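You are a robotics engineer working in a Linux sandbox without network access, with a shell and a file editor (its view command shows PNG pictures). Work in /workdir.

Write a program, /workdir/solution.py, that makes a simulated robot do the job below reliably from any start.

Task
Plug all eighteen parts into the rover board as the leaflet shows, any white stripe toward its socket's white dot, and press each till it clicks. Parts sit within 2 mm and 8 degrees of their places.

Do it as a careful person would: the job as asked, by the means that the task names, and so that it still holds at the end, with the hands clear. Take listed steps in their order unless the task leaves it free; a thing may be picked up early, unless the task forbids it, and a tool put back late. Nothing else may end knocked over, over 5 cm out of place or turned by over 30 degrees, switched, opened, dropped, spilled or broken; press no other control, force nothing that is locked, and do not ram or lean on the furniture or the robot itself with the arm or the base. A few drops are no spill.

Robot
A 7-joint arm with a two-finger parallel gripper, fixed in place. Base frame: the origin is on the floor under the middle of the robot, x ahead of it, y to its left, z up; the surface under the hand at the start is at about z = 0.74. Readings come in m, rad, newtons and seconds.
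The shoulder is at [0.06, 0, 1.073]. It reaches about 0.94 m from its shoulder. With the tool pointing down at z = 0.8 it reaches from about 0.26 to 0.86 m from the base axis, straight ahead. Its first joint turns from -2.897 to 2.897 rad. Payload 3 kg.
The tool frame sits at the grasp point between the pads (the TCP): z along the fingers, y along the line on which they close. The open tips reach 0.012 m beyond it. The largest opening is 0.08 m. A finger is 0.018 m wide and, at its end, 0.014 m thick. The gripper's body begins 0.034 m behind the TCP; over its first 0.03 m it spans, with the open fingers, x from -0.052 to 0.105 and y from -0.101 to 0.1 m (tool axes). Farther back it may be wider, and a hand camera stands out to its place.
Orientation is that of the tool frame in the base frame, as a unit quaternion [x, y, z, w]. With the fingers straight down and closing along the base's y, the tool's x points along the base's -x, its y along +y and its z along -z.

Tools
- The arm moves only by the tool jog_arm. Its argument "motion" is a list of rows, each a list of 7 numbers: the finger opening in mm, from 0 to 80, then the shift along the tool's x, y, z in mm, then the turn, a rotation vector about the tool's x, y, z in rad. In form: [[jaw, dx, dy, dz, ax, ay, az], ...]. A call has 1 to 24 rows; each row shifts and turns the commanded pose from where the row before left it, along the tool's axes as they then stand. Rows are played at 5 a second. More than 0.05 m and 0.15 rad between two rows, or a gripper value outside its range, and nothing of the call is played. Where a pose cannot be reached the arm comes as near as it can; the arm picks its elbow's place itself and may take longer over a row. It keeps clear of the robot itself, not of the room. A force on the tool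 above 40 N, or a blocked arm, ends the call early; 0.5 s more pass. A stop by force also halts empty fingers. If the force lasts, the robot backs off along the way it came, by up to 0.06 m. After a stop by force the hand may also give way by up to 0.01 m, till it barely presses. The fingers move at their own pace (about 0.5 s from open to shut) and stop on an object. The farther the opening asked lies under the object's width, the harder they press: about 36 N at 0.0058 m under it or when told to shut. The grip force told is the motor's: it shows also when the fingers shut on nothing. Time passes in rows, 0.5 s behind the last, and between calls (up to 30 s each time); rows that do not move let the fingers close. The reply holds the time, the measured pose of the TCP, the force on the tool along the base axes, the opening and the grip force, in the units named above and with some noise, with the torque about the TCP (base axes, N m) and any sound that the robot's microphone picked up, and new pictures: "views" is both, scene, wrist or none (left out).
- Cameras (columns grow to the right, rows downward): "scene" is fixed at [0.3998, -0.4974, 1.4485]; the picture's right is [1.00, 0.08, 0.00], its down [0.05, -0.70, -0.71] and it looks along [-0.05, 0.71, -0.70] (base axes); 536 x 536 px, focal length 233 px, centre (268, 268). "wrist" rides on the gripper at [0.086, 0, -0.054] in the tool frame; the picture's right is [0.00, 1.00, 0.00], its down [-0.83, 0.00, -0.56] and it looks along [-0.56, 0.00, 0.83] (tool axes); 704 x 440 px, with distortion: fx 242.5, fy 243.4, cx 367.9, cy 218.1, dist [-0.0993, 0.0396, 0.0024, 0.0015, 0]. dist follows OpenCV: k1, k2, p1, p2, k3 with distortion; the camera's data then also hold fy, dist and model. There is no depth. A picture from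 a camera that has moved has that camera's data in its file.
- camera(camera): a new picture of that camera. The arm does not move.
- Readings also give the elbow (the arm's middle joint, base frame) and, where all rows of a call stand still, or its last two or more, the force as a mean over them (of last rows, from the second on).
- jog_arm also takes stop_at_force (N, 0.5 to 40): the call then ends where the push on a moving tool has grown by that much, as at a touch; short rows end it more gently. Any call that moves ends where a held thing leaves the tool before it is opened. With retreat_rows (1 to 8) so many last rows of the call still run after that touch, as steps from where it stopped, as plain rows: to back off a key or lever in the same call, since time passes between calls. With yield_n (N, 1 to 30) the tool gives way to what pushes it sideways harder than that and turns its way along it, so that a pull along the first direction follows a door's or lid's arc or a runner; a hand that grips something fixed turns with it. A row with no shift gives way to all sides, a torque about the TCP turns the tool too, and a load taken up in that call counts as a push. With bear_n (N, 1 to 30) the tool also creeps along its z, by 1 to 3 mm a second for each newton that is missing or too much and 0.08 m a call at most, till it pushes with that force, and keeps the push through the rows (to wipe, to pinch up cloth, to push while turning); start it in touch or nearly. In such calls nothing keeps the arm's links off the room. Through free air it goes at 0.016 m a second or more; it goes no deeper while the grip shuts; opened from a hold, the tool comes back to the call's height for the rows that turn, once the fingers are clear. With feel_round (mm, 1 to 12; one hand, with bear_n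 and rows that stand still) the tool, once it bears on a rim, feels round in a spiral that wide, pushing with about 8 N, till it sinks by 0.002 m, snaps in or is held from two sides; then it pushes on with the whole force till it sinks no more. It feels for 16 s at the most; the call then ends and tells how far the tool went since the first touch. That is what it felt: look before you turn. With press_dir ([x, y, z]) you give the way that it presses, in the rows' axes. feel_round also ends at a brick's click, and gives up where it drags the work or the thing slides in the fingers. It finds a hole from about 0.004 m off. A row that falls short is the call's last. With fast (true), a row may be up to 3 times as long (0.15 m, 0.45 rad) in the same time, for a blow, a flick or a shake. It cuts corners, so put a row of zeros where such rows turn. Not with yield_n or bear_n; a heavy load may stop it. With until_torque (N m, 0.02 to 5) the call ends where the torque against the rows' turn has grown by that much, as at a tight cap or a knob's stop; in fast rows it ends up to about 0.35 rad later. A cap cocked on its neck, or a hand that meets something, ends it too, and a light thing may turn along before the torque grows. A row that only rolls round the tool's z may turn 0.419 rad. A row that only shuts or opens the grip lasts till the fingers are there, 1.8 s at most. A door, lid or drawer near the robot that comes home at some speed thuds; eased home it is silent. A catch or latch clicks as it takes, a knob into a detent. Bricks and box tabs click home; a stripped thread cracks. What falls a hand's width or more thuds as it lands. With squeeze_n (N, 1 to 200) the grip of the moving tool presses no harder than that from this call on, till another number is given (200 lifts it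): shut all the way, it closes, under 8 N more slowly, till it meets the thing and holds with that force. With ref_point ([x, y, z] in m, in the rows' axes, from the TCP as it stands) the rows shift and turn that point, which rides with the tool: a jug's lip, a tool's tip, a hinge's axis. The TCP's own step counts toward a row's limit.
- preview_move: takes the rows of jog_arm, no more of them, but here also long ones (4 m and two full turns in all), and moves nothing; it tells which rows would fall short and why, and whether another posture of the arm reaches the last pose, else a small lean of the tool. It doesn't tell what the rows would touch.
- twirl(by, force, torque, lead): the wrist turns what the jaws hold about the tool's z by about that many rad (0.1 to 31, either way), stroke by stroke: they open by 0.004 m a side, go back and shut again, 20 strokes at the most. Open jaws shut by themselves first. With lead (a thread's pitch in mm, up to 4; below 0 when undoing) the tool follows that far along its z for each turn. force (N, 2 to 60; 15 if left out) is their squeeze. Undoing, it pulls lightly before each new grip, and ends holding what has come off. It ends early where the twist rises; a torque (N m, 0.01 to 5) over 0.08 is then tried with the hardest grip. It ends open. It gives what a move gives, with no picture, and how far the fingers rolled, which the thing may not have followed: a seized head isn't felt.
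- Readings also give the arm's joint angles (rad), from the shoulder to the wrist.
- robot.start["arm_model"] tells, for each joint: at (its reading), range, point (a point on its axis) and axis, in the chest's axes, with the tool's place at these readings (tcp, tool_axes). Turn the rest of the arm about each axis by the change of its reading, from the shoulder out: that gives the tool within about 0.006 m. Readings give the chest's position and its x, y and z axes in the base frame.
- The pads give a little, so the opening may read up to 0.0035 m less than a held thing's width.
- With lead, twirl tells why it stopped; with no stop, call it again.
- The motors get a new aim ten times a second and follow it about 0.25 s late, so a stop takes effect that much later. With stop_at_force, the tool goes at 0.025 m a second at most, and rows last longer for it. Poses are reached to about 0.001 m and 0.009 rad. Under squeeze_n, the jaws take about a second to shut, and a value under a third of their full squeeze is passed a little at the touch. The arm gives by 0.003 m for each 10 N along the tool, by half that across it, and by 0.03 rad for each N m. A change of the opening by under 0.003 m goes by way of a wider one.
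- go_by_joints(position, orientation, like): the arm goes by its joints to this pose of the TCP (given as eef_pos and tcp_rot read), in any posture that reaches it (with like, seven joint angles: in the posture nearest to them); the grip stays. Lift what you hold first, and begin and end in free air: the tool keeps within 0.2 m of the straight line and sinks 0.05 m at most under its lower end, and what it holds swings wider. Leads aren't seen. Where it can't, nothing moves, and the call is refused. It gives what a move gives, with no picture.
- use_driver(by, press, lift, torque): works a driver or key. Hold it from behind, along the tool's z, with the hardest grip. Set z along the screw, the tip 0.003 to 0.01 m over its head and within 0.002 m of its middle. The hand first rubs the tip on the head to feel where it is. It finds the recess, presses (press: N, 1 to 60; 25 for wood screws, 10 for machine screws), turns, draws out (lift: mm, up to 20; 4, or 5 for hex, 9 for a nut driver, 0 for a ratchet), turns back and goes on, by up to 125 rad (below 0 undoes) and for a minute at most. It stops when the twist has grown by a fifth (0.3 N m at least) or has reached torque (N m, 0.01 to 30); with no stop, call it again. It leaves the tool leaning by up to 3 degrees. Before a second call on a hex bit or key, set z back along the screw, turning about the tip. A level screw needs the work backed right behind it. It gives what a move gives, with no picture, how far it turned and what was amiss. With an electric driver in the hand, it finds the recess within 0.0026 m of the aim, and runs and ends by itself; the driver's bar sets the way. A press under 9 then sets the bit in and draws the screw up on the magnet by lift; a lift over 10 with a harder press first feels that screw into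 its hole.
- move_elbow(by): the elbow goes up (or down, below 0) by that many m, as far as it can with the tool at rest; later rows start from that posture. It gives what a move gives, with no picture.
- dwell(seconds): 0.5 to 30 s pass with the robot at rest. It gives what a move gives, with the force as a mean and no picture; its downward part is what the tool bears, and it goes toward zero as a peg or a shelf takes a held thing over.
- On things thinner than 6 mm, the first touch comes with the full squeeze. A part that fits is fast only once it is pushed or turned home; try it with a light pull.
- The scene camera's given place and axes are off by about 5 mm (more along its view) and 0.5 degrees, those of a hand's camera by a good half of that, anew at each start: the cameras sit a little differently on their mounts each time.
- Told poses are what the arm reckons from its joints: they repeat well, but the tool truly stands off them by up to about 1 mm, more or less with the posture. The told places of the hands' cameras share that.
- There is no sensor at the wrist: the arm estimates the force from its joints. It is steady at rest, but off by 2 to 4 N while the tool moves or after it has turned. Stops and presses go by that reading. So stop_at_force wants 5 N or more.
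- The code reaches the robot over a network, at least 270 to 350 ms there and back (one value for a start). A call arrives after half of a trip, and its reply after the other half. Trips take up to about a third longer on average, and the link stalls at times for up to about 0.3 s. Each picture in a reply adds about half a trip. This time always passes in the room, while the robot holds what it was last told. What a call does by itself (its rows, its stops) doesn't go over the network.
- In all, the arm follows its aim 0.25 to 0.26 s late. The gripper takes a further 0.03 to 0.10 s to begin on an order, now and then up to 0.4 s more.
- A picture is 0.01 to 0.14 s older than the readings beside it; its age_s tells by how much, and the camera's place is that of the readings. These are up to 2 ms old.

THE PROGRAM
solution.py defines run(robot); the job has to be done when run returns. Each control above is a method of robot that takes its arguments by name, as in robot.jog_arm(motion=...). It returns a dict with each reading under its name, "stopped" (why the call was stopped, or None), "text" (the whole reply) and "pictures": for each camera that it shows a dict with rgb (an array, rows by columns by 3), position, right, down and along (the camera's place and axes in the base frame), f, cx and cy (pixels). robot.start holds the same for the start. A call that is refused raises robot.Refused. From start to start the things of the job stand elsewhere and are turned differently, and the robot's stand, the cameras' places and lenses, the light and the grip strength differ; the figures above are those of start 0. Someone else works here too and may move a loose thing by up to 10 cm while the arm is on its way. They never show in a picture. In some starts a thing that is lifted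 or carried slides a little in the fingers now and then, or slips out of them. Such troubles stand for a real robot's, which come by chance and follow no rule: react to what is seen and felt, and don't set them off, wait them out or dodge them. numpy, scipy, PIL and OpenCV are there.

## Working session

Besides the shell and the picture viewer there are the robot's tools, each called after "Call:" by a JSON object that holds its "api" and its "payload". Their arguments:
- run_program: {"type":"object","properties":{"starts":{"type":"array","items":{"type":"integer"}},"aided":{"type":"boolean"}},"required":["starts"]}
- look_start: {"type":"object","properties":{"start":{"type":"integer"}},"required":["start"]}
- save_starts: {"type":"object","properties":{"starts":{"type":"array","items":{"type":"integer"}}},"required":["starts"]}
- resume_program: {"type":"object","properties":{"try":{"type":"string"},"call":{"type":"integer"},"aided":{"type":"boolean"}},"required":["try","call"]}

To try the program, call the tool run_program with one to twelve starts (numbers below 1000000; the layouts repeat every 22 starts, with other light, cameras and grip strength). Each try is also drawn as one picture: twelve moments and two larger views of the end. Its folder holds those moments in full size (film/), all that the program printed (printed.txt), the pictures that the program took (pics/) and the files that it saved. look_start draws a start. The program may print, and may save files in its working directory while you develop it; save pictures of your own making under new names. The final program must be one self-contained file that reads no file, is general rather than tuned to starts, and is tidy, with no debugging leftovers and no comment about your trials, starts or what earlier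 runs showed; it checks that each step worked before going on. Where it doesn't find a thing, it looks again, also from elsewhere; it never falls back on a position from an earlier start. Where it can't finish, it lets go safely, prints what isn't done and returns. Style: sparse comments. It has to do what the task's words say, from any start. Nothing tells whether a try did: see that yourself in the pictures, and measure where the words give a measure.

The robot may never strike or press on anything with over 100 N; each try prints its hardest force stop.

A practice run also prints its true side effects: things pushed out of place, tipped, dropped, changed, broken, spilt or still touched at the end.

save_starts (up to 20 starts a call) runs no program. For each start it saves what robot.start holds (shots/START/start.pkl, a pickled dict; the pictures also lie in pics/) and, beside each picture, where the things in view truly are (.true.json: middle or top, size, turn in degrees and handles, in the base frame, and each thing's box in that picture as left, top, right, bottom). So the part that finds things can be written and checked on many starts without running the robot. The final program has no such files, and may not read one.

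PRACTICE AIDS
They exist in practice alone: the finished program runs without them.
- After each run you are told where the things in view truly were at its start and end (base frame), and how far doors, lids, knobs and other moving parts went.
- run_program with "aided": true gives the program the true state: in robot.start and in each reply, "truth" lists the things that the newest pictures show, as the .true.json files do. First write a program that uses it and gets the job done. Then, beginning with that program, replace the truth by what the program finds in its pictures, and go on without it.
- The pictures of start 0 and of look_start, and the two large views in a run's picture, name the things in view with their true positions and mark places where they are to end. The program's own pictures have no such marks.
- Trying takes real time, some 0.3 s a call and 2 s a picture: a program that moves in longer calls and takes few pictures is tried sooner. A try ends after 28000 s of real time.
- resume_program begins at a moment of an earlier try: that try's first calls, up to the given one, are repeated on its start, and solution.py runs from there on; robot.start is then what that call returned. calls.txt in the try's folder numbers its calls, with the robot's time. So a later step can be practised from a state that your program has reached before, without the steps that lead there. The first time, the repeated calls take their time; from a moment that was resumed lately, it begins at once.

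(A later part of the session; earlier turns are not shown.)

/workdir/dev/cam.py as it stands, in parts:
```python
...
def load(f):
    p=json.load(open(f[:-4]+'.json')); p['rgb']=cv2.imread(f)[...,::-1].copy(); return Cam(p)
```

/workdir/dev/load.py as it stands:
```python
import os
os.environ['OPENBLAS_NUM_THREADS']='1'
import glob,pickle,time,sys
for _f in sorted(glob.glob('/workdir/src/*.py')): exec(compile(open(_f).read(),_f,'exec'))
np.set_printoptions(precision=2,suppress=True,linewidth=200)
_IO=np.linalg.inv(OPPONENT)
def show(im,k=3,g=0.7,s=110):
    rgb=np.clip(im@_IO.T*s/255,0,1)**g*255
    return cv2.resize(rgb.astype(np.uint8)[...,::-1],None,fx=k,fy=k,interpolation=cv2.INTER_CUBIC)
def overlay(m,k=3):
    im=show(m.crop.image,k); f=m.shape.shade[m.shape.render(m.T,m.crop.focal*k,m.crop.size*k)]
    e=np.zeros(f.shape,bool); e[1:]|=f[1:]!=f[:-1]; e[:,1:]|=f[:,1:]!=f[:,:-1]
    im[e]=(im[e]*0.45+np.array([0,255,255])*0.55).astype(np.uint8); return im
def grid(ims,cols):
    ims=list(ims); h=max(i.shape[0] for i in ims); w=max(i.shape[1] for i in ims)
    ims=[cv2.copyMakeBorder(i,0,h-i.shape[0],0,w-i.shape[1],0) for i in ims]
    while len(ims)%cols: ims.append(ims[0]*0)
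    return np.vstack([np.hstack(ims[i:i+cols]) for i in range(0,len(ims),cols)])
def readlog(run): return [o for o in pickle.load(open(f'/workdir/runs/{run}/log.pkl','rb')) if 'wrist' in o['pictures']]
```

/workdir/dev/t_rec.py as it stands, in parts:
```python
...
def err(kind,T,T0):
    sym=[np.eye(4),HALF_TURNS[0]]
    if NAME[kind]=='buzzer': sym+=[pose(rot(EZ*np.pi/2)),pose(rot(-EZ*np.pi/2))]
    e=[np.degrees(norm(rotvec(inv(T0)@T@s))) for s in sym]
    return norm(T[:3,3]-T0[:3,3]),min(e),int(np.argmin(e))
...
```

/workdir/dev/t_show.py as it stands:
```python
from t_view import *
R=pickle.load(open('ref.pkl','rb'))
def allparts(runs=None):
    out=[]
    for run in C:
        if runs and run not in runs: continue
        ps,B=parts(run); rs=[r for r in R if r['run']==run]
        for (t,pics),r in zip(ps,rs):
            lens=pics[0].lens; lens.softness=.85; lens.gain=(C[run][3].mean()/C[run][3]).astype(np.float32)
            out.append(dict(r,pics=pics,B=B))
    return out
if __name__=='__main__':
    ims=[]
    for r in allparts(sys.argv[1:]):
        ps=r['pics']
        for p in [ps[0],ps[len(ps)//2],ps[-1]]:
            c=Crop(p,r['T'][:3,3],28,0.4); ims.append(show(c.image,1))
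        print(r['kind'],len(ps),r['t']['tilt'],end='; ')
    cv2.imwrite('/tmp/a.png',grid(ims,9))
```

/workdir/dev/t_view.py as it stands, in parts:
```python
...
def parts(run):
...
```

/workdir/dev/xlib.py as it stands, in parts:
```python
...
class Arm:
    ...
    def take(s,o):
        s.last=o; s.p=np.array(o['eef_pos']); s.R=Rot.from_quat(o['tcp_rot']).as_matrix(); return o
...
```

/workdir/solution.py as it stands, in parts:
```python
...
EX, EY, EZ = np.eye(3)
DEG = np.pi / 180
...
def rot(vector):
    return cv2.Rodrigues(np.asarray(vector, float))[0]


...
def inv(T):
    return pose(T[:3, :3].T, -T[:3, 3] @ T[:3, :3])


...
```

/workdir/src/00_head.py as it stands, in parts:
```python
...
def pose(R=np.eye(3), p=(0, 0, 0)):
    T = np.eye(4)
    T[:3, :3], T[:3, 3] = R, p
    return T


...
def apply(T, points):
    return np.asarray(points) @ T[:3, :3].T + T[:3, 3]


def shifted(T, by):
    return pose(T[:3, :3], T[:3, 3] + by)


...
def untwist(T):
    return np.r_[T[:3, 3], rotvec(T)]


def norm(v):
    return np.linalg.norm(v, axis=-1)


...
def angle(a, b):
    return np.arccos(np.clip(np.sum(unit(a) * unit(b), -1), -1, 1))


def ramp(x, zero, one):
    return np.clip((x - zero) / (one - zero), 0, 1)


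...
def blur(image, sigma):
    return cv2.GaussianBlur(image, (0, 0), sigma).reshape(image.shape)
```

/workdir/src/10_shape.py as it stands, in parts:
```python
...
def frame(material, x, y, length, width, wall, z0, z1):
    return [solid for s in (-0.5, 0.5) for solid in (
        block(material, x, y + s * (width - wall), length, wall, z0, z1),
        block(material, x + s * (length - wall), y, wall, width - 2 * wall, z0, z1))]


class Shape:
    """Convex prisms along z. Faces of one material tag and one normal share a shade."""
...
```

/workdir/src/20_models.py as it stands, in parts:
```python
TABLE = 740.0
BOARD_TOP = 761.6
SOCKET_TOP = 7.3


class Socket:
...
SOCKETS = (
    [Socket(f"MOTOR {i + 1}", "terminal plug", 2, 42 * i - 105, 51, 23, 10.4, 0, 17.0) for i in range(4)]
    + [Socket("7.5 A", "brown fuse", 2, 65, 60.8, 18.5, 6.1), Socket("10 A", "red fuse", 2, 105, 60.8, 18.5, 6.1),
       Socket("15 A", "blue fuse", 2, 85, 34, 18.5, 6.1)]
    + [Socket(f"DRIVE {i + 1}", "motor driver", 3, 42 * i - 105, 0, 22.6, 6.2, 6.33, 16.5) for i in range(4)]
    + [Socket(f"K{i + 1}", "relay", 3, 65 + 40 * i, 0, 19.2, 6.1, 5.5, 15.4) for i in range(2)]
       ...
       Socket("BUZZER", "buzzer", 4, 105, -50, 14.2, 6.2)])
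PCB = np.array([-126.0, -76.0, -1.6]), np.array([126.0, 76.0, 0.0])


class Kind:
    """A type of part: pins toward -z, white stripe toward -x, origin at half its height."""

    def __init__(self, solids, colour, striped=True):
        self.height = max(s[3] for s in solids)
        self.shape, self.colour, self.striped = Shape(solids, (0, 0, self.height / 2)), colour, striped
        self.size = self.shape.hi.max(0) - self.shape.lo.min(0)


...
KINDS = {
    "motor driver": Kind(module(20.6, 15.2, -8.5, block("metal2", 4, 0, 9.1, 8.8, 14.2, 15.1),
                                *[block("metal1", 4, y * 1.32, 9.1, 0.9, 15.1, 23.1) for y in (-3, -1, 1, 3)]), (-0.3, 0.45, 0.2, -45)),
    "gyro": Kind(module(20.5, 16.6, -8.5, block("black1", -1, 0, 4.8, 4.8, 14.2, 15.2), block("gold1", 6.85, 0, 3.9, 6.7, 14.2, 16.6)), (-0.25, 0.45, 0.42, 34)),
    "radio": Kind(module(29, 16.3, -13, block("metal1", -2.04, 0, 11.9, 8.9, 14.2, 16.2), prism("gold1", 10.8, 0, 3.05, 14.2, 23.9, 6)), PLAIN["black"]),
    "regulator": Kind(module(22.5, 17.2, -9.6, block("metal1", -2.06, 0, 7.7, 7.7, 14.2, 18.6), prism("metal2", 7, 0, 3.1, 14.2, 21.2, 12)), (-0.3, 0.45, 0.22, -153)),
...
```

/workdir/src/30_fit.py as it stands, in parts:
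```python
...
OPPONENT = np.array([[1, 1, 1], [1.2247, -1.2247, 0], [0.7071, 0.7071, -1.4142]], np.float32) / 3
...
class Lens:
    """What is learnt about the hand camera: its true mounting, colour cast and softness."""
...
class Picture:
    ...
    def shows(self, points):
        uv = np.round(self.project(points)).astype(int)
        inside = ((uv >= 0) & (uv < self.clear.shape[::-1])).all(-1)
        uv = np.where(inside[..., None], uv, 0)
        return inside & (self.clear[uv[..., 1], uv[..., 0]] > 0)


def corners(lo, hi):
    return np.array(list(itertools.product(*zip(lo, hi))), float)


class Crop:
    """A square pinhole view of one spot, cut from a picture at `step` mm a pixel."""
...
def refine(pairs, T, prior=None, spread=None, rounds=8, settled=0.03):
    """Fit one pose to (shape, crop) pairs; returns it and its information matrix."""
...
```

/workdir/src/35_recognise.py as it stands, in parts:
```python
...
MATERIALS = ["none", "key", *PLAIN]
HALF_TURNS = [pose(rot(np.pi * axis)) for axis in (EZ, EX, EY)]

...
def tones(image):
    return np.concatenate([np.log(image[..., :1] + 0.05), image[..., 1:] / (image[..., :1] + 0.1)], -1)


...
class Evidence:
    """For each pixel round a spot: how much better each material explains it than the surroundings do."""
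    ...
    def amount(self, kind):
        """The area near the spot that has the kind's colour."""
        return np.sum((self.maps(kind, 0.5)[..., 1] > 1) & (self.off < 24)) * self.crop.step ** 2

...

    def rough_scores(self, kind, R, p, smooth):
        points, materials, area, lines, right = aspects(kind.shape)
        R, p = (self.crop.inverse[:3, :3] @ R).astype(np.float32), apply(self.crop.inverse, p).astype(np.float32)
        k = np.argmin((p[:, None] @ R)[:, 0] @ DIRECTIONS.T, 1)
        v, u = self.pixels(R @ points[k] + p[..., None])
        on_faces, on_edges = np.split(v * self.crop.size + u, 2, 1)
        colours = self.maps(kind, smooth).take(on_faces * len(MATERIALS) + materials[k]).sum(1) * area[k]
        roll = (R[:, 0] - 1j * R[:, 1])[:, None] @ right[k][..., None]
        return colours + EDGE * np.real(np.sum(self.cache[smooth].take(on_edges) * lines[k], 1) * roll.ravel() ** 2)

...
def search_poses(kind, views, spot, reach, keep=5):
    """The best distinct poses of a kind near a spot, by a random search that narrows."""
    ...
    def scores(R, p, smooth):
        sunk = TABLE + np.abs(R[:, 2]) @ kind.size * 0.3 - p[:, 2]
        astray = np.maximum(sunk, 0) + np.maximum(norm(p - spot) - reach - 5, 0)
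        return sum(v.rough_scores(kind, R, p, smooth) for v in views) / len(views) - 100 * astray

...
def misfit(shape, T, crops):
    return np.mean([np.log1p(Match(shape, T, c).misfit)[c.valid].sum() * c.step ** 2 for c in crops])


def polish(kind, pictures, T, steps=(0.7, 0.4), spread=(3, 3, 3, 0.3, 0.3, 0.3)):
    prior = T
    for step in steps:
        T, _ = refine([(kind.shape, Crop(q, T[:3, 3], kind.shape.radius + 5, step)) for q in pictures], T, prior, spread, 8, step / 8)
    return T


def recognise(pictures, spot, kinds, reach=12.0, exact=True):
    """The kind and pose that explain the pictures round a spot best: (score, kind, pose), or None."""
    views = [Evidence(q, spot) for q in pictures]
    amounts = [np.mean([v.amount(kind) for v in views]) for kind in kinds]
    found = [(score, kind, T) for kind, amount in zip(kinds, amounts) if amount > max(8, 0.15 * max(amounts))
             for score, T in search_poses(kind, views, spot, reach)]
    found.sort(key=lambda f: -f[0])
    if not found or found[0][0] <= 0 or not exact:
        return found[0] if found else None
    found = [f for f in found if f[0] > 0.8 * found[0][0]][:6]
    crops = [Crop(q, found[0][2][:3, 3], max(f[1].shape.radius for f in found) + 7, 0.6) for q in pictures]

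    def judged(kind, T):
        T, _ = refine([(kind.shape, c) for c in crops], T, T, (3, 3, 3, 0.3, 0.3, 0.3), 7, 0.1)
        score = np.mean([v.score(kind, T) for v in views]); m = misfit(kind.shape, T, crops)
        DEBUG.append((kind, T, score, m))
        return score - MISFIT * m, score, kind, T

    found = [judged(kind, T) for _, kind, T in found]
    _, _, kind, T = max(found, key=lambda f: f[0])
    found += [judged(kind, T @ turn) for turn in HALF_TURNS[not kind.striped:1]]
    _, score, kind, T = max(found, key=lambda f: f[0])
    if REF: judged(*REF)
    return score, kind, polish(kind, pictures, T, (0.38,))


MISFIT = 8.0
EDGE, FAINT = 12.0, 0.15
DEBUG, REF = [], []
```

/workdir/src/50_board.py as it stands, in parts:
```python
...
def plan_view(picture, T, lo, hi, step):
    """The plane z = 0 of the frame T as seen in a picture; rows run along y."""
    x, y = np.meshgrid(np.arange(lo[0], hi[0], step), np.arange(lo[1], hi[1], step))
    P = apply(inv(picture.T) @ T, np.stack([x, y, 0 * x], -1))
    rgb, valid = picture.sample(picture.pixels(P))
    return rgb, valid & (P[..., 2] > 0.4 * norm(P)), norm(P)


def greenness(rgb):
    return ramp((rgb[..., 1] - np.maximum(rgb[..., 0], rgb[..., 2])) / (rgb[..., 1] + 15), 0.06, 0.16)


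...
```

View /tmp/a.png

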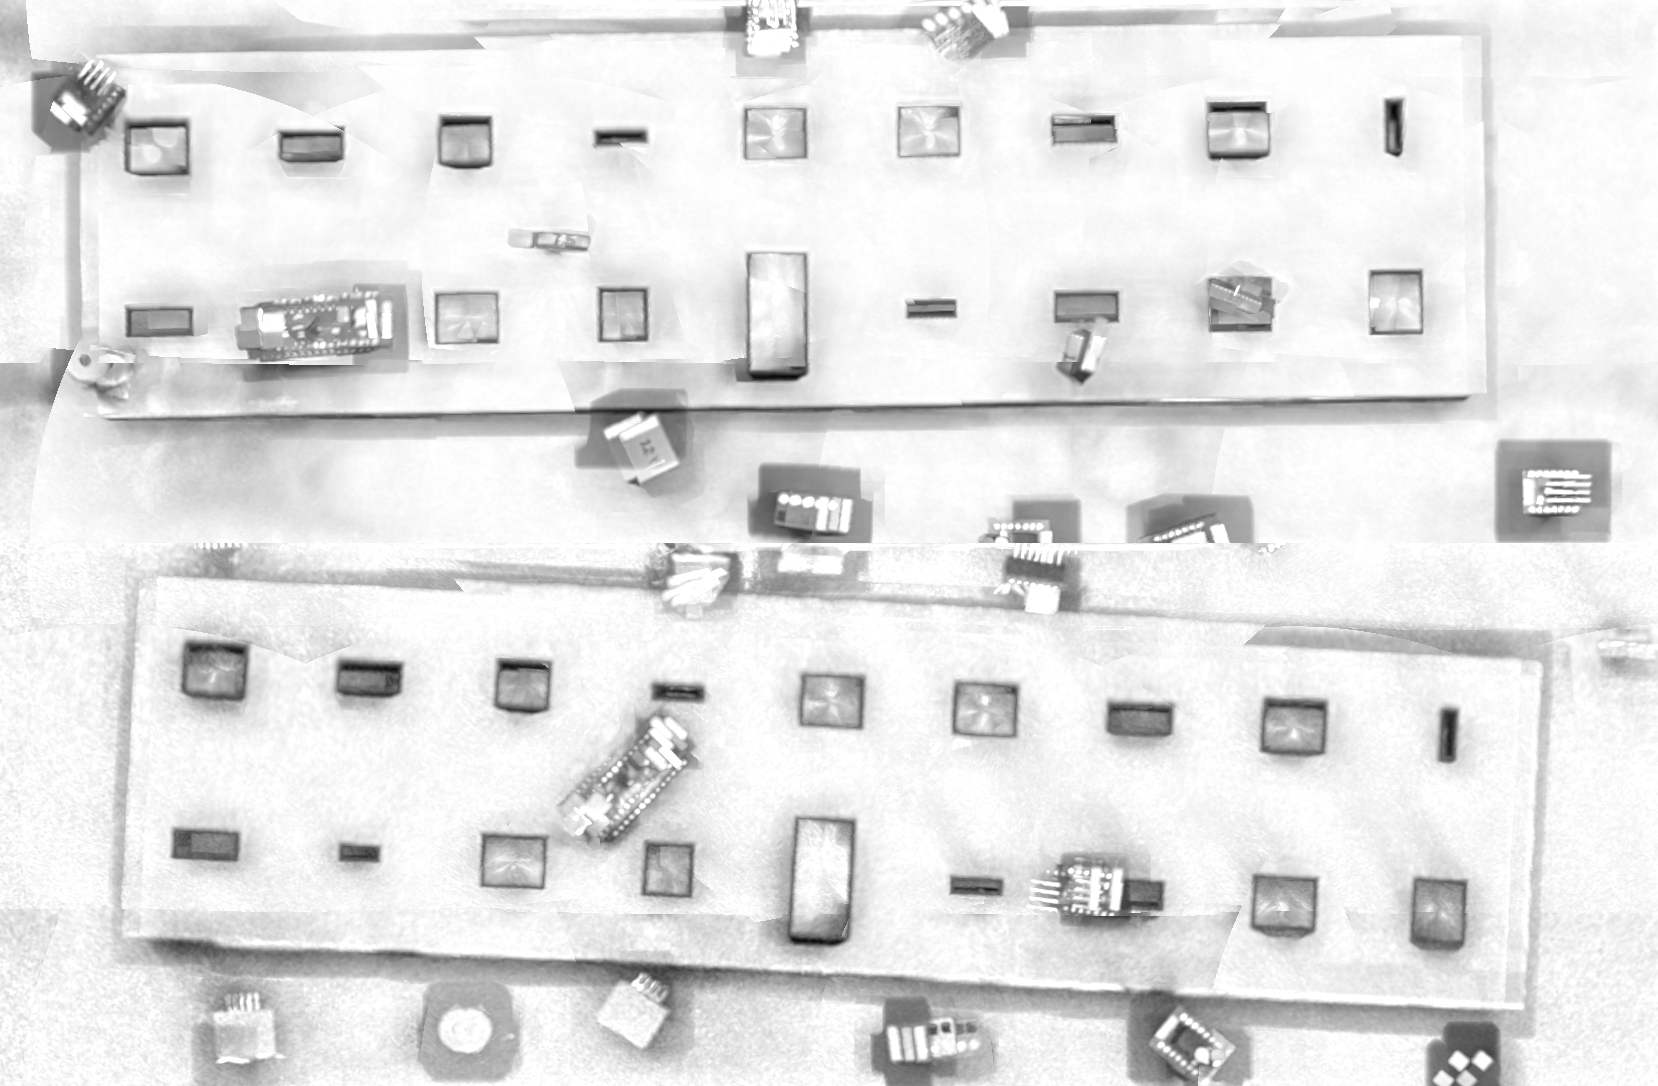

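```bash
cd /workdir; python3 - <<'E'
s=open('src/20_models.py').read()
s=s.replace('''PCB = np.array([-126.0, -76.0, -1.6]), np.array([126.0, 76.0, 0.0])
''','''PCB = np.array([-126.0, -76.0, -1.6]), np.array([126.0, 76.0, 0.0])
MOUNTING = [((-136, -87, -21), (136, 87, -15)), ((-162, -12, -21), (162, 12, -11))]
HOLDER = (-245, -62, -7), (245, 62, 0)
HOLDER_TOP, RIM = 747.0, 8.0
POCKETS = [(np.array([54.0 * (i % 9 - 4), 30.5 if i < 9 else -30.5, 0]), size) for i, size in enumerate([
    (22.6, 18.9), (23, 10.4), (19.2, 17.1), (18.5, 6.1), (22.6, 18.9), (22.6, 18.9), (23, 10.4), (22.6, 18.9), (6.1, 18.5),
    (23, 10.4), (14.2, 6.2), (22.6, 18.9), (17.1, 19.2), (21.4, 42.2), (18.5, 6.1), (23, 10.4), (22.6, 18.9), (18.9, 22.6)])]
''')
open('src/20_models.py','w').write(s)
s=open('src/35_recognise.py').read()
s=s.replace("def rough_scores(self, kind, R, p, smooth):",'def rough_scores(self, kind, R, p, smooth):\n        """For many poses: how well the colours agree, and the edges, and the most that the edges could."""')
s=s.replace("        return colours + EDGE * np.real(np.sum(self.cache[smooth].take(on_edges) * lines[k], 1) * roll.ravel() ** 2)","        return np.array([colours, np.real(np.sum(self.cache[smooth].take(on_edges) * lines[k], 1) * roll.ravel() ** 2), abs(lines[k]).sum(1)])")
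s=s.replace("return sum(v.rough_scores(kind, R, p, smooth) for v in views) / len(views) - 100 * astray","return (1, 12, 0) @ sum(v.rough_scores(kind, R, p, smooth) for v in views) / len(views) - 100 * astray")
s=s.replace("EDGE, FAINT = 12.0, 0.15\n","").replace("FAINT","0.15")
a=s.index('def recognise(')
s=s[:a]+'''class Part:
    """A part as last seen; `fit` tells how well its edges and colours agreed with the pictures."""

    def __init__(self, kind, T, views=()):
        self.kind, self.T, self.fit, self.failures = kind, T, 1.0, 0
        if views:
            colours, lines, most = sum(v.rough_scores(kind, T[None, :3, :3], T[None, :3, 3], 0.3) for v in views)[:, 0]
            self.fit = lines / most + 0.2 * colours / len(views) / np.prod(kind.size) ** (2 / 3)
            self.dbg = lines / most, colours / len(views) / np.prod(kind.size) ** (2 / 3)

    @property
    def at(self):
        return self.T[:3, 3]

    @property
    def tilt(self):
        return angle(self.T[:3, 2], EZ)


def recognise(pictures, spot, kinds, reach=12.0):
    """The part that explains the pictures round a spot best, or None."""
    views = [Evidence(q, spot) for q in pictures]
    amounts = [np.mean([v.amount(kind) for v in views]) for kind in kinds]
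    found = [(score, kind, T) for kind, amount in zip(kinds, amounts) if amount > max(8, 0.12 * max(amounts))
             for score, T in search_poses(kind, views, spot, reach)]
    found.sort(key=lambda f: -f[0])
    if not found or found[0][0] <= 0:
        return None
    found = [f for f in found if f[0] > 0.8 * found[0][0]][:6]
    crops = [Crop(q, found[0][2][:3, 3], max(f[1].shape.radius for f in found) + 7, 0.6) for q in pictures]

    def judged(kind, T):
        T, _ = refine([(kind.shape, c) for c in crops], T, T, (3, 3, 3, 0.3, 0.3, 0.3), 7, 0.1)
        return np.mean([v.score(kind, T) for v in views]) - 4 * misfit(kind.shape, T, crops), kind, T

    best = max((judged(kind, T) for _, kind, T in found), key=lambda f: f[0])
    _, kind, T = max(best, judged(best[1], best[2] @ (HALF_TURN if best[1].striped else QUARTER_TURN)), key=lambda f: f[0])
    return Part(kind, polish(kind, pictures, T, (0.38,)), views)
'''
s=s.replace("HALF_TURNS = [pose(rot(np.pi * axis)) for axis in (EZ, EX, EY)]","HALF_TURN, QUARTER_TURN = pose(rot(np.pi * EZ)), pose(rot(np.pi / 2 * EZ))")
open('src/35_recognise.py','w').write(s)
E
cat > src/60_bench.py <<'E'
# ---------------------------------------------------------------- the bench

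AREA = np.array([-440.0, -360.0]), np.array([440.0, 120.0])
MAP = np.array([-640.0, -560.0]), np.array([660.0, 380.0])
LEAFLET_WIDTH, LEAFLET_SLOPE = 420.0, 1.4


def grid_points(lo, hi, step):
    return np.dstack(np.meshgrid(np.arange(lo[0], hi[0], step), np.arange(lo[1], hi[1], step)))


def paint(image, points, value=1, margin=0):
    """Raise the image to a value within the outline of points given in cells."""
    lo = np.maximum(np.floor(points.min(0)).astype(int) - margin - 1, 0)
    patch = image[lo[1]:max(int(points[:, 1].max()) + margin + 2, 0), lo[0]:max(int(points[:, 0].max()) + margin + 2, 0)]
    if patch.size:
        inside = np.zeros(patch.shape, np.uint8)
        cv2.fillConvexPoly(inside, cv2.convexHull(np.round(points - lo).astype(np.int32)), 1)
        patch[(cv2.dilate(inside, disc(margin)) > 0) & (patch < value)] = value


def disc(radius):
    return cv2.getStructuringElement(cv2.MORPH_ELLIPSE, (2 * radius + 1,) * 2) if radius > 1 else np.ones((2 * radius + 1,) * 2, np.uint8)


def find_step(slopes, lo, step, outward, offsets, length, middles, strength):
    """The straight edge of that length, about square to `outward`, that is strongest in a field of colour slopes."""
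    best = -np.inf, None
    along = np.arange(middles[0] - length / 2, middles[1] + length / 2, 4)
    offsets = np.arange(*offsets)
    for a in outward + np.arange(-16, 16.1, 0.5) * DEG:
        normal, tangent = np.array([np.cos(a), np.sin(a)]), np.array([np.sin(a), -np.cos(a)])
        cells = ((offsets[:, None, None] * normal + along[:, None] * tangent - lo) / step).astype(np.float32)
        sums = np.cumsum(cv2.remap(slopes @ normal.astype(np.float32), cells, None, cv2.INTER_LINEAR), 1)
        n = int(length / 4) - 1
        score = strength((sums[:, n:] - sums[:, :-n]) / n)
        i, j = np.unravel_index(np.argmax(score), score.shape)
        if score[i, j] > best[0]:
            best = score[i, j], (offsets[i] * normal + (along[j] + length / 2) * tangent, normal)
    return best[1]


class Bench:
    """What is known of the surroundings. Flat points are in the board's frame, heights above the floor."""

    def __init__(self, board):
        self.board, self.holder, self.loose, self.seated = board, None, [], {}
        self.front, self.side, self.leaflet = (AREA[0], -EY[:2]), (AREA[0], -EX[:2]), None
        self.clutter, self.fixed = np.zeros((0, 2)), None

    def flat(self, points):
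        return apply(inv(self.board), points)[..., :2]

    def spot(self, xy, z):
        return np.r_[apply(self.board, [*xy, 0])[:2], z]

    def plane(self, z):
        return shifted(self.board, (z - self.board[2, 3]) * EZ)

    def seat(self, socket):
        return self.board @ pose(p=socket.at + (SEAT + KINDS[socket.kind].height / 2) * EZ)

    def beyond(self, xy):
        """How far points are beyond the table's front edge, its side edge and the foot of what stands behind the board."""
        front, side = ((xy - point) @ normal for point, normal in (self.front, self.side))
        if self.leaflet is None:
            return front, side, xy[..., 1] - MOUNTING[0][1][1]
        point, normal = self.leaflet
        past_end = np.maximum(abs((xy - point) @ (normal[1], -normal[0])) - LEAFLET_WIDTH / 2 - 15, 0)
        return front, side, np.maximum((xy - point) @ normal - 5 * past_end, xy[..., 1] - AREA[1][1] + past_end.clip(0, 8) * 10 - 80)

    def plates(self):
        return ([apply(self.board, corners(*b)) for b in (PCB, *MOUNTING)]
                + ([] if self.holder is None else [apply(self.holder, corners(*HOLDER))]))

    def hollows(self):
        """The sockets and the holder's pockets."""
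        return ([apply(self.board, corners(lo, (*hi[:2], RIM))) for s in SOCKETS for lo, hi in s.boxes]
                + [apply(self.holder, at + corners((-x / 2, -y / 2, 0), (x / 2, y / 2, RIM))) for at, (x, y) in POCKETS if self.holder is not None])

    def heights(self, without=None):
        """The top of everything, in cells of 1 mm."""
        if self.fixed is None:
            xy = grid_points(*MAP, 1.0)
            front, side, behind = self.beyond(xy)
            top = np.where(front > 5, -200, np.where(xy[..., 0] > AREA[1][0] + 25, 90, 0))
            self.fixed = TABLE + np.where(side > 15, 900, np.where(behind > 0, np.maximum(top, 4 + LEAFLET_SLOPE * behind), top)).astype(np.float32)
            for points in self.plates() + self.hollows():
                paint(self.fixed, self.flat(points) - MAP[0], points[:, 2].max())
            clutter = np.zeros(self.fixed.shape, np.float32)
            clutter[tuple((self.clutter - MAP[0]).astype(int).T[::-1])] = TABLE + 28
            self.fixed = np.maximum(self.fixed, cv2.dilate(clutter, disc(4)))
        top = self.fixed.copy()
        for part in self.loose + list(self.seated.values()):
            if part is not without:
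                for lo, hi in part.kind.boxes:
                    points = apply(part.T, corners(lo, hi))
                    paint(top, self.flat(points) - MAP[0], points[:, 2].max())
        return top

    def find_edges(self, pictures):
        lo, hi, step, total, weight = AREA[0] - 60, AREA[1] + 100, 2.0, 0, 1e-9
        for picture in pictures:
            rgb, valid, distance = plan_view(picture, self.plane(TABLE), lo, hi, step)
            tone = blur(tones(rgb @ OPPONENT.T / np.float32(np.median(rgb[valid]) + 10)), 0.8) * np.float32((1, 3, 3))
            w = (cv2.erode(valid.astype(np.uint8), disc(4)) * (200 / distance) ** 6).astype(np.float32)[..., None, None]
            total += w * np.stack([cv2.Sobel(tone, -1, *d, scale=1 / 8) for d in ((1, 0), (0, 1))], -1).clip(-0.1, 0.1)
            weight += w
        slopes = total / weight
        self.front = find_step(slopes, lo, step, -np.pi / 2, (265, 400), 600, (-5, 5), norm)
        self.side = find_step(slopes, lo, step, np.pi, (300, 480), 300, (-120, -110), lambda s: -s[..., 0])
        self.leaflet = find_step(slopes, lo, step, np.pi / 2, (92, 190), LEAFLET_WIDTH, (-150, 150), lambda s: s[..., 0])
        self.fixed = None

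    def find_holder(self, pictures):
        step, total, weight = 2.0, 0, 1e-9
        for picture in pictures:
            rgb, valid, distance = plan_view(picture, self.plane(HOLDER_TOP + 5), *AREA, step)
            light = np.log(rgb.mean(2) + 10)
            w = valid * (200 / distance) ** 6
            total, weight = total + w * ramp(cv2.morphologyEx(light, cv2.MORPH_BLACKHAT, disc(6)), 0.2, 0.7), weight + w
        dark = blur((total / weight * (abs(grid_points(*AREA, step)) > PCB[1][:2]).any(2)).astype(np.float32), 1)
        best = -1, None
        for heading in np.r_[-20:20:0.5, 160:200:0.5] * DEG:
            R, pattern = rot(EZ * heading), np.zeros((141, 261), np.float32)
            for at, (x, y) in POCKETS:
                outline = (at + [(-x / 2, -y / 2, 0), (x / 2, -y / 2, 0), (x / 2, y / 2, 0), (-x / 2, y / 2, 0)]) @ R[:2].T / step + (130, 70)
                cv2.polylines(pattern, [np.round(outline * 16).astype(np.int32)], True, 1, 1, 8, 4)
            _, score, _, at = cv2.minMaxLoc(cv2.filter2D(dark, -1, (pattern - blur(pattern, 4)) / pattern.sum(), borderType=cv2.BORDER_CONSTANT))
            if score > best[0]:
                best = score, self.plane(HOLDER_TOP) @ pose(R, (*(AREA[0] + step * np.array(at)), 0))
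        score, T = best
        self.holder_score = score
        if score > 0.05:
            pairs = [(Shape(frame("black", *at[:2], *size, 1.03, 0, SOCKET_TOP)), Crop(q, apply(T, at), max(size) / 2 + 8, 0.8))
                     for at, size in POCKETS for q in nearest(pictures, apply(T, at), 1)]
            self.holder, self.fixed = refine(pairs, T, T, (3, 3, 0.02, 1e-4, 1e-4, 0.02))[0], None

    def strangeness(self, picture, lo, hi, step, level):
        """Where a picture shows something that isn't part of the bench, laid on the plane z = level."""
        rgb, valid, _ = plan_view(picture, self.plane(level), lo, hi, step)
        eye = picture.T[:3, 3]

        def covered(solids, margin):
            mask = np.zeros(valid.shape, np.uint8)
            for points in solids:
                seen = eye + (points - eye) * ((eye[2] - level) / np.maximum(eye[2] - points[:, 2:], 10))
                paint(mask, (self.flat(seen) - lo) / step, 1, margin)
            return mask > 0

        under = self.flat(eye) + (grid_points(lo, hi, step) - self.flat(eye)) * (eye[2] - TABLE) / (eye[2] - level)
        board = covered(self.plates()[:1], 1)
        valid &= board | (np.max(self.beyond(under), 0) < -2)
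        valid &= ~covered([apply(p.T, corners(*b)) for p in self.seated.values() for b in p.kind.boxes], 2)
        if not valid.any():
            return np.zeros(valid.shape, np.float32), valid
        tone = tones(blur(rgb, 0.7) @ OPPONENT.T / np.float32(np.median(rgb[valid]) + 10))
        light, vivid, green = tone[..., 0], ramp(norm(tone[..., 1:]), 0.08, 0.16), greenness(blur(rgb, 0.7))
        open_ground = ~covered(self.hollows(), 1)
        dark = ramp(cv2.morphologyEx(light, cv2.MORPH_BLACKHAT, np.ones((int(30 / step),) * 2)), 0.4, 0.75) * open_ground
        strange = np.maximum(vivid, dark)
        if board.any():
            bright = light - cv2.medianBlur(np.uint8(np.clip(40 * light + 128, 0, 255)), 2 * int(20 / step) + 1) / 40 + 3.2
            unlike = np.maximum((1 - green) * np.maximum(vivid, ramp(bright, 0.2, 0) * open_ground), green * vivid * ramp(bright, 0.35, 0.6) * open_ground)
            strange = np.where(board, unlike, strange)
        return strange.astype(np.float32), valid

    def blobs(self, pictures, lo, hi):
        """Spots where something lies, the clearest first, and the cells under things too big to be parts."""
        step, level, total, weight = 1.5, TABLE + 13, 0, 1e-9
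        xy = grid_points(lo, hi, step)
        z = np.full(xy.shape[:2], TABLE, np.float32)
        for points in self.plates():
            paint(z, (self.flat(points) - lo) / step, points[:, 2].max())
        z += 11
        for picture in pictures:
            strange, valid = self.strangeness(picture, lo - 30, hi + 30, step, level)
            eye, height = self.flat(picture.T[:3, 3]), picture.T[2, 3]
            cells = ((eye + (xy - eye) * ((height - level) / (height - z))[..., None] - lo + 30) / step).astype(np.float32)
            w = cv2.remap(valid.astype(np.float32), cells, None, cv2.INTER_LINEAR) * (200 / np.hypot(norm(xy - eye), height - z)) ** 6
            total, weight = total + w * cv2.remap(strange, cells, None, cv2.INTER_LINEAR), weight + w
        strange = np.where(weight > 1e-3, total / weight, 0).astype(np.float32)
        big = cv2.dilate(cv2.morphologyEx(np.uint8(strange > 0.5), cv2.MORPH_OPEN, np.ones((int(36 / step),) * 2)), disc(2)) > 0
        mass = blur(strange * ~cv2.dilate(np.uint8(big), disc(3)).astype(bool), 5 / step)
        self.dbg = strange, mass
        peaks = np.argwhere((mass > 0.2) & (mass >= cv2.dilate(mass, disc(int(16 / step)))))
        return [self.spot(xy[i, j], z[i, j]) for i, j in sorted(peaks, key=lambda p: -mass[tuple(p)])], xy[big]


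def nearest(pictures, spot, count):
    """The pictures that show a spot best, from different sides."""
    box = spot + corners((-12, -12, -8), (12, 12, 8))
    left = [q for q in pictures if q.shows(box).mean() > 0.7 and angle(spot - q.T[:3, 3], q.T[:3, 2]) < 1.0]
    chosen = []
    while left and len(chosen) < count:
        q = min(left, key=lambda q: norm(q.T[:3, 3] - spot) * (1 + sum(ramp(angle(q.T[:3, 3] - spot, c.T[:3, 3] - spot), 0.5, 0) for c in chosen)))
        chosen.append(q)
        left.remove(q)
    return chosen
E
python3 - <<'E'
s=open('/workdir/src/20_models.py').read()
s=s.replace("SOCKET_TOP = 7.3\n","SOCKET_TOP = 7.3\nSEAT = 2.0\n")
s=s.replace("""        self.size = self.shape.hi.max(0) - self.shape.lo.min(0)
""","""        lo, hi = self.shape.lo, self.shape.hi
        self.size = hi.max(0) - lo.min(0)
        self.boxes = [(lo[lo[:, 2] == z].min(0), hi[lo[:, 2] == z].max(0)) for z in np.unique(lo[:, 2])]
""")
open('/workdir/src/20_models.py','w').write(s)
E
cd dev; cat > t_bench.py <<'E'
from load import *
C=pickle.load(open('cal.pkl','rb'))
NAME={v:k for k,v in KINDS.items()}
def bench(run):
    L=readlog(run); lens=Lens(); lens.mount,_,B,tab=C[run]; lens.softness=.85; lens.gain=(tab.mean()/tab).astype(np.float32)
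    pics=[Picture(o,lens) for o in L if o['tag'] in (('survey',),('board',),('first',))]
    b=Bench(B); t=time.time(); b.find_edges(pics); t1=time.time(); b.find_holder(pics); t2=time.time()
    spots,b.clutter=b.blobs(pics,*AREA)
    print(run,'front',*b.front,'side',*b.side,'leaf',*b.leaflet,'holder',round(b.holder_score,2),untwist(inv(B)@b.holder)[[0,1,5]]*[1,1,57.3],len(spots),np.diff([t,t1,t2,time.time()]))
    return b,pics,spots,L
def work(run):
    b,pics,spots,L=bench(run)
    im=cv2.cvtColor(np.uint8(b.dbg[0]*255),cv2.COLOR_GRAY2BGR)
    for s in spots: cv2.circle(im,tuple(((b.flat(s)-AREA[0])/1.5).astype(int)),12,(0,255,0))
    for t in L[0]['all']: cv2.circle(im,tuple(((b.flat(np.array(t['centre'])*1000)-AREA[0])/1.5).astype(int)),2,(0,0,255),-1)
    h=cv2.applyColorMap(np.uint8(np.clip((b.heights()-730)*4,0,255)),cv2.COLORMAP_JET)[200:680,200:1080]
    return np.hstack([im,cv2.resize(h,im.shape[1::-1],interpolation=cv2.INTER_NEAREST)])[::-1]
if __name__=='__main__':
    import multiprocessing as mp
    cv2.imwrite('/tmp/a.png',np.vstack(mp.Pool(2).map(work,list(C)[1:],1)))
E
time python3 t_bench.py
```

```text
006_start16 front [   5. -294.] [ 0. -1.] side [-384. -120.] [-1.  0.] leaf [ 77.59 122.78] [-0.1   0.99] holder 0.32 [ -18.59 -168.22    0.85] 26 [4.32 5.21 3.37]
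006_start3 front [   5. -294.] [ 0. -1.] side [-384. -120.] [-1.  0.] leaf [ 40.31 114.94] [0.12 0.99] holder 0.3 [  -0.8  -176.09   -3.06] 25 [4.27 5.15 3.19]
006_start13 front [   5. -294.] [ 0. -1.] side [-384. -120.] [-1.  0.] leaf [-17.49 151.11] [0.19 0.98] holder 0.33 [  -2.65 -185.19    0.14] 29 [4.2  5.31 3.41]
006_start17 front [   5. -294.] [ 0. -1.] side [-384. -120.] [-1.  0.] leaf [ 24.99 131.01] [0.11 0.99] holder 0.31 [  -9.68 -187.42    0.93] 29 [4.17 5.14 3.3 ]
006_start14 front [   5. -294.] [ 0. -1.] side [-384. -120.] [-1.  0.] leaf [ 13.31 119.41] [0.06 1.  ] holder 0.33 [  -2.93 -184.72    0.16] 30 [4.12 5.15 3.01]
006_start5 front [   5. -294.] [ 0. -1.] side [-384. -120.] [-1.  0.] leaf [ 21.64 150.1 ] [0.23 0.97] holder 0.32 [  -2.98 -184.68    0.08] 29 [4.17 5.4  3.39]
real	0m41.596s
user	1m16.132s
sys	0m5.229s
```

View /tmp/a.png

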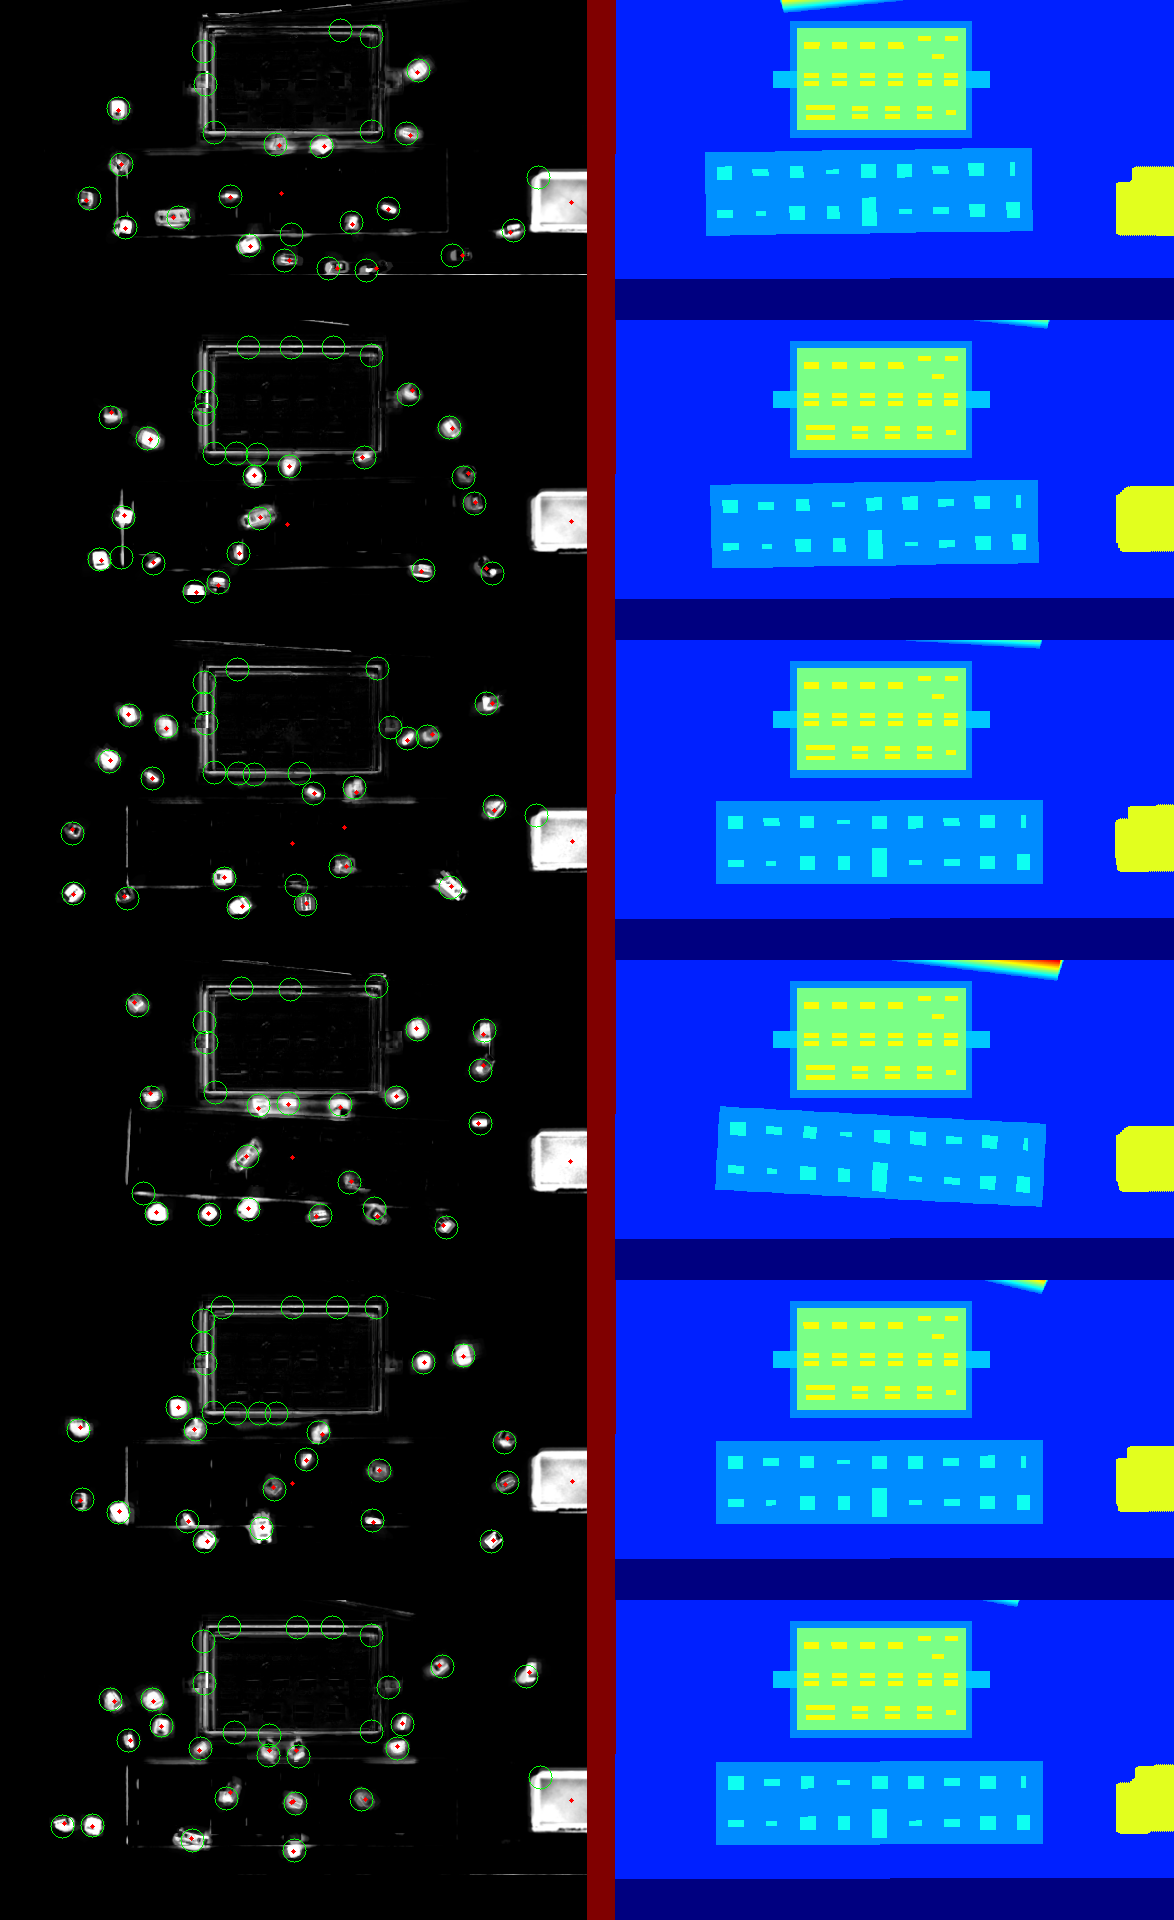

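```bash
cd /workdir; python3 - <<'E'
s=open('src/60_bench.py').read()
s=s.replace("np.arange(-16, 16.1, 0.5)","np.arange(-20, 20.1, 0.5)")
s=s.replace("""        mass = blur(strange * ~cv2.dilate(np.uint8(big), disc(3)).astype(bool), 5 / step)""","""        for line in ((1, int(66 / step)), (int(66 / step), 1)):
            strange -= cv2.morphologyEx(strange, cv2.MORPH_OPEN, np.ones(line), borderValue=0)
        mass = blur(strange * (cv2.dilate(np.uint8(big), disc(3)) == 0), 5 / step)""")
s=s.replace("(mass > 0.2)","(mass > 0.15)")
open('src/60_bench.py','w').write(s)
E
cd dev; cat > t_survey.py <<'E'
from t_bench import *
from t_rec import err,R
def work(run):
    b,pics,spots,L=bench(run); refs=[r for r in R if r['run']==run]; out=[]; got=set(); t=time.time()
    for s in spots:
        p=recognise(nearest(pics,s,4),s,list(KINDS.values()),14)
        i=int(np.argmin([norm(r['T'][:3,3]-s) for r in refs])); r=refs[i]; true=norm(r['T'][:3,3]-s)<17
        m=b.dbg[1][tuple(((b.flat(s)-AREA[0])/1.5).round().astype(int)[::-1])]
        if p is None:
            if true: print(run,'NONE',r['kind'])
            continue
        d,a,sy=err(p.kind,p.T,r['T']); ok=true and NAME[p.kind]==r['kind']; got.add(i) if ok else 0
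        out.append((ok,NAME[p.kind],*p.dbg,m))
        if not ok or d>2.5 or a>12: print(run,'true' if true else 'false',b.flat(s).round(),r['kind'] if true else '',r['t']['tilt'],'->',NAME[p.kind],np.array([*p.dbg,m]),'d %.1f a %.0f'%(d,a),flush=True)
    print(run,'missing',[(r['kind'],b.flat(r['T'][:3,3]).round()) for i,r in enumerate(refs) if i not in got],round(time.time()-t))
    return out
if __name__=='__main__':
    import multiprocessing as mp
    O=sum(mp.Pool(2).map(work,list(C)[1:],1),[])
    for k in KINDS:
        v=np.array([o[2:] for o in O if o[0] and o[1]==k]); print(k,v.min(0),np.median(v,0))
E
time python3 t_survey.py | grep -v front
```

```text
multiprocessing.pool.RemoteTraceback: 
"""
Traceback (most recent call last):
  File "/workdir/dev/t_survey.py", line 12, in work
    d,a,sy=err(p.kind,p.T,r['T']); ok=true and NAME[p.kind]==r['kind']; got.add(i) if ok else 0
           ~~~^^^^^^^^^^^^^^^^^^^
  File "/workdir/dev/t_rec.py", line 4, in err
    sym=[np.eye(4),HALF_TURNS[0]]
                   ^^^^^^^^^^
NameError: name 'HALF_TURNS' is not defined. Did you mean: 'HALF_TURN'?
"""

The above exception was the direct cause of the following exception:

Traceback (most recent call last):
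  File "/workdir/dev/t_survey.py", line 19, in <module>
    O=sum(mp.Pool(2).map(work,list(C)[1:],1),[])
          ~~~~~~~~~~~~~~^^^^^^^^^^^^^^^^^^^^
NameError: name 'HALF_TURNS' is not defined

real	0m54.694s
user	1m42.977s
sys	0m3.025s
```

```bash
cd /workdir/dev; sed -i 's/HALF_TURNS\[0\]/HALF_TURN/' t_rec.py; time python3 t_survey.py | grep -v front
```

```text
006_start17 false [ -82. -230.]  90 -> blue fuse [0.57 3.29 0.72] d 58.2 a 112
006_start16 true [ -95. -175.] brown fuse 0 -> brown fuse [0.41 1.48 0.58] d 5.7 a 179
006_start16 false [-146.  -15.]  0 -> radio [0.1  0.18 0.29] d 125.3 a 65
006_start16 false [-135.   43.]  0 -> terminal plug [0.1  0.46 0.25] d 175.7 a 117
006_start16 false [-113.   74.]  0 -> terminal plug [0.21 0.14 0.21] d 185.5 a 98
006_start16 false [116.  64.]  0 -> radio [ 0.22 -0.43  0.17] d 95.9 a 51
006_start17 false [118.  63.]  0 -> radio [ 0.12 -0.15  0.15] d 89.6 a 45
006_start17 missing [] 59
006_start14 false [  29. -110.]  0 -> blue fuse [0.66 2.83 0.71] d 64.2 a 62
006_start14 false [-135.   25.]  0 -> terminal plug [0.13 0.27 0.26] d 83.2 a 135
006_start14 false [-143.  -18.]  0 -> radio [ 0.1  -0.15  0.25] d 40.4 a 89
006_start14 false [   5. -249.]  0 -> radio [ 0.22 -0.16  0.22] d 45.7 a 118
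006_start14 false [-129.   -3.]  0 -> radio [0.2  0.12 0.22] d 81.0 a 105
006_start16 missing [] 60
006_start3 false [-225. -231.]  90 -> radio [ 0.09 -0.23  0.27] d 33.4 a 167
006_start14 false [118.  66.]  0 -> radio [ 0.17 -0.23  0.19] d 116.3 a 42
006_start3 false [124.  80.]  0 -> radio [ 0.17 -0.29  0.24] d 93.7 a 51
006_start14 false [145. -12.]  0 -> gyro [0.1  0.06 0.19] d 31.5 a 135
006_start3 false [-130.   -3.]  90 -> radio [ 0.15 -0.04  0.19] d 130.2 a 89
006_start3 missing [] 55
006_start13 true [-346. -219.] terminal plug 0 -> terminal plug [0.46 2.22 0.77] d 4.4 a 1
006_start14 missing [] 55
006_start5 false [-145.  -18.]  90 -> radio [0.05 0.03 0.25] d 69.4 a 92
006_start5 false [-130.   -3.]  90 -> radio [0.18 0.04 0.23] d 97.3 a 101
006_start13 false [-146.  -15.]  0 -> radio [ 0.03 -0.5   0.26] d 67.0 a 70
006_start5 false [143. -12.]  0 -> brown fuse [ 0.11 -0.31  0.18] d 48.6 a 135
006_start13 false [144. -12.]  0 -> radio [0.09 0.08 0.22] d 61.5 a 82
006_start5 false [118.  63.]  0 -> radio [ 0.16 -0.24  0.17] d 112.6 a 72
006_start13 false [118.  63.]  0 -> radio [ 0.17 -0.21  0.16] d 124.5 a 50
006_start5 missing [] 56
006_start13 missing [] 57
motor driver [0.32 0.83 0.26] [0.41 1.19 0.57]
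gyro [0.49 2.   0.79] [0.51 2.19 0.83]
radio [0.39 0.11 0.44] [0.45 0.66 0.67]
regulator [0.35 0.56 0.36] [0.48 1.06 0.52]
controller [0.45 1.95 0.69] [0.51 2.21 0.75]
relay [0.51 2.19 0.82] [0.67 2.92 0.94]
terminal plug [0.41 0.92 0.41] [0.53 2.24 0.78]
brown fuse [0.41 1.48 0.58] [0.56 2.67 0.68]
red fuse [0.65 2.04 0.63] [0.68 2.6  0.67]
blue fuse [0.52 2.29 0.42] [0.66 2.63 0.71]
buzzer [0.58 2.16 0.89] [0.64 2.45 0.91]
real	3m34.667s
user	6m55.912s
sys	0m6.920s
```

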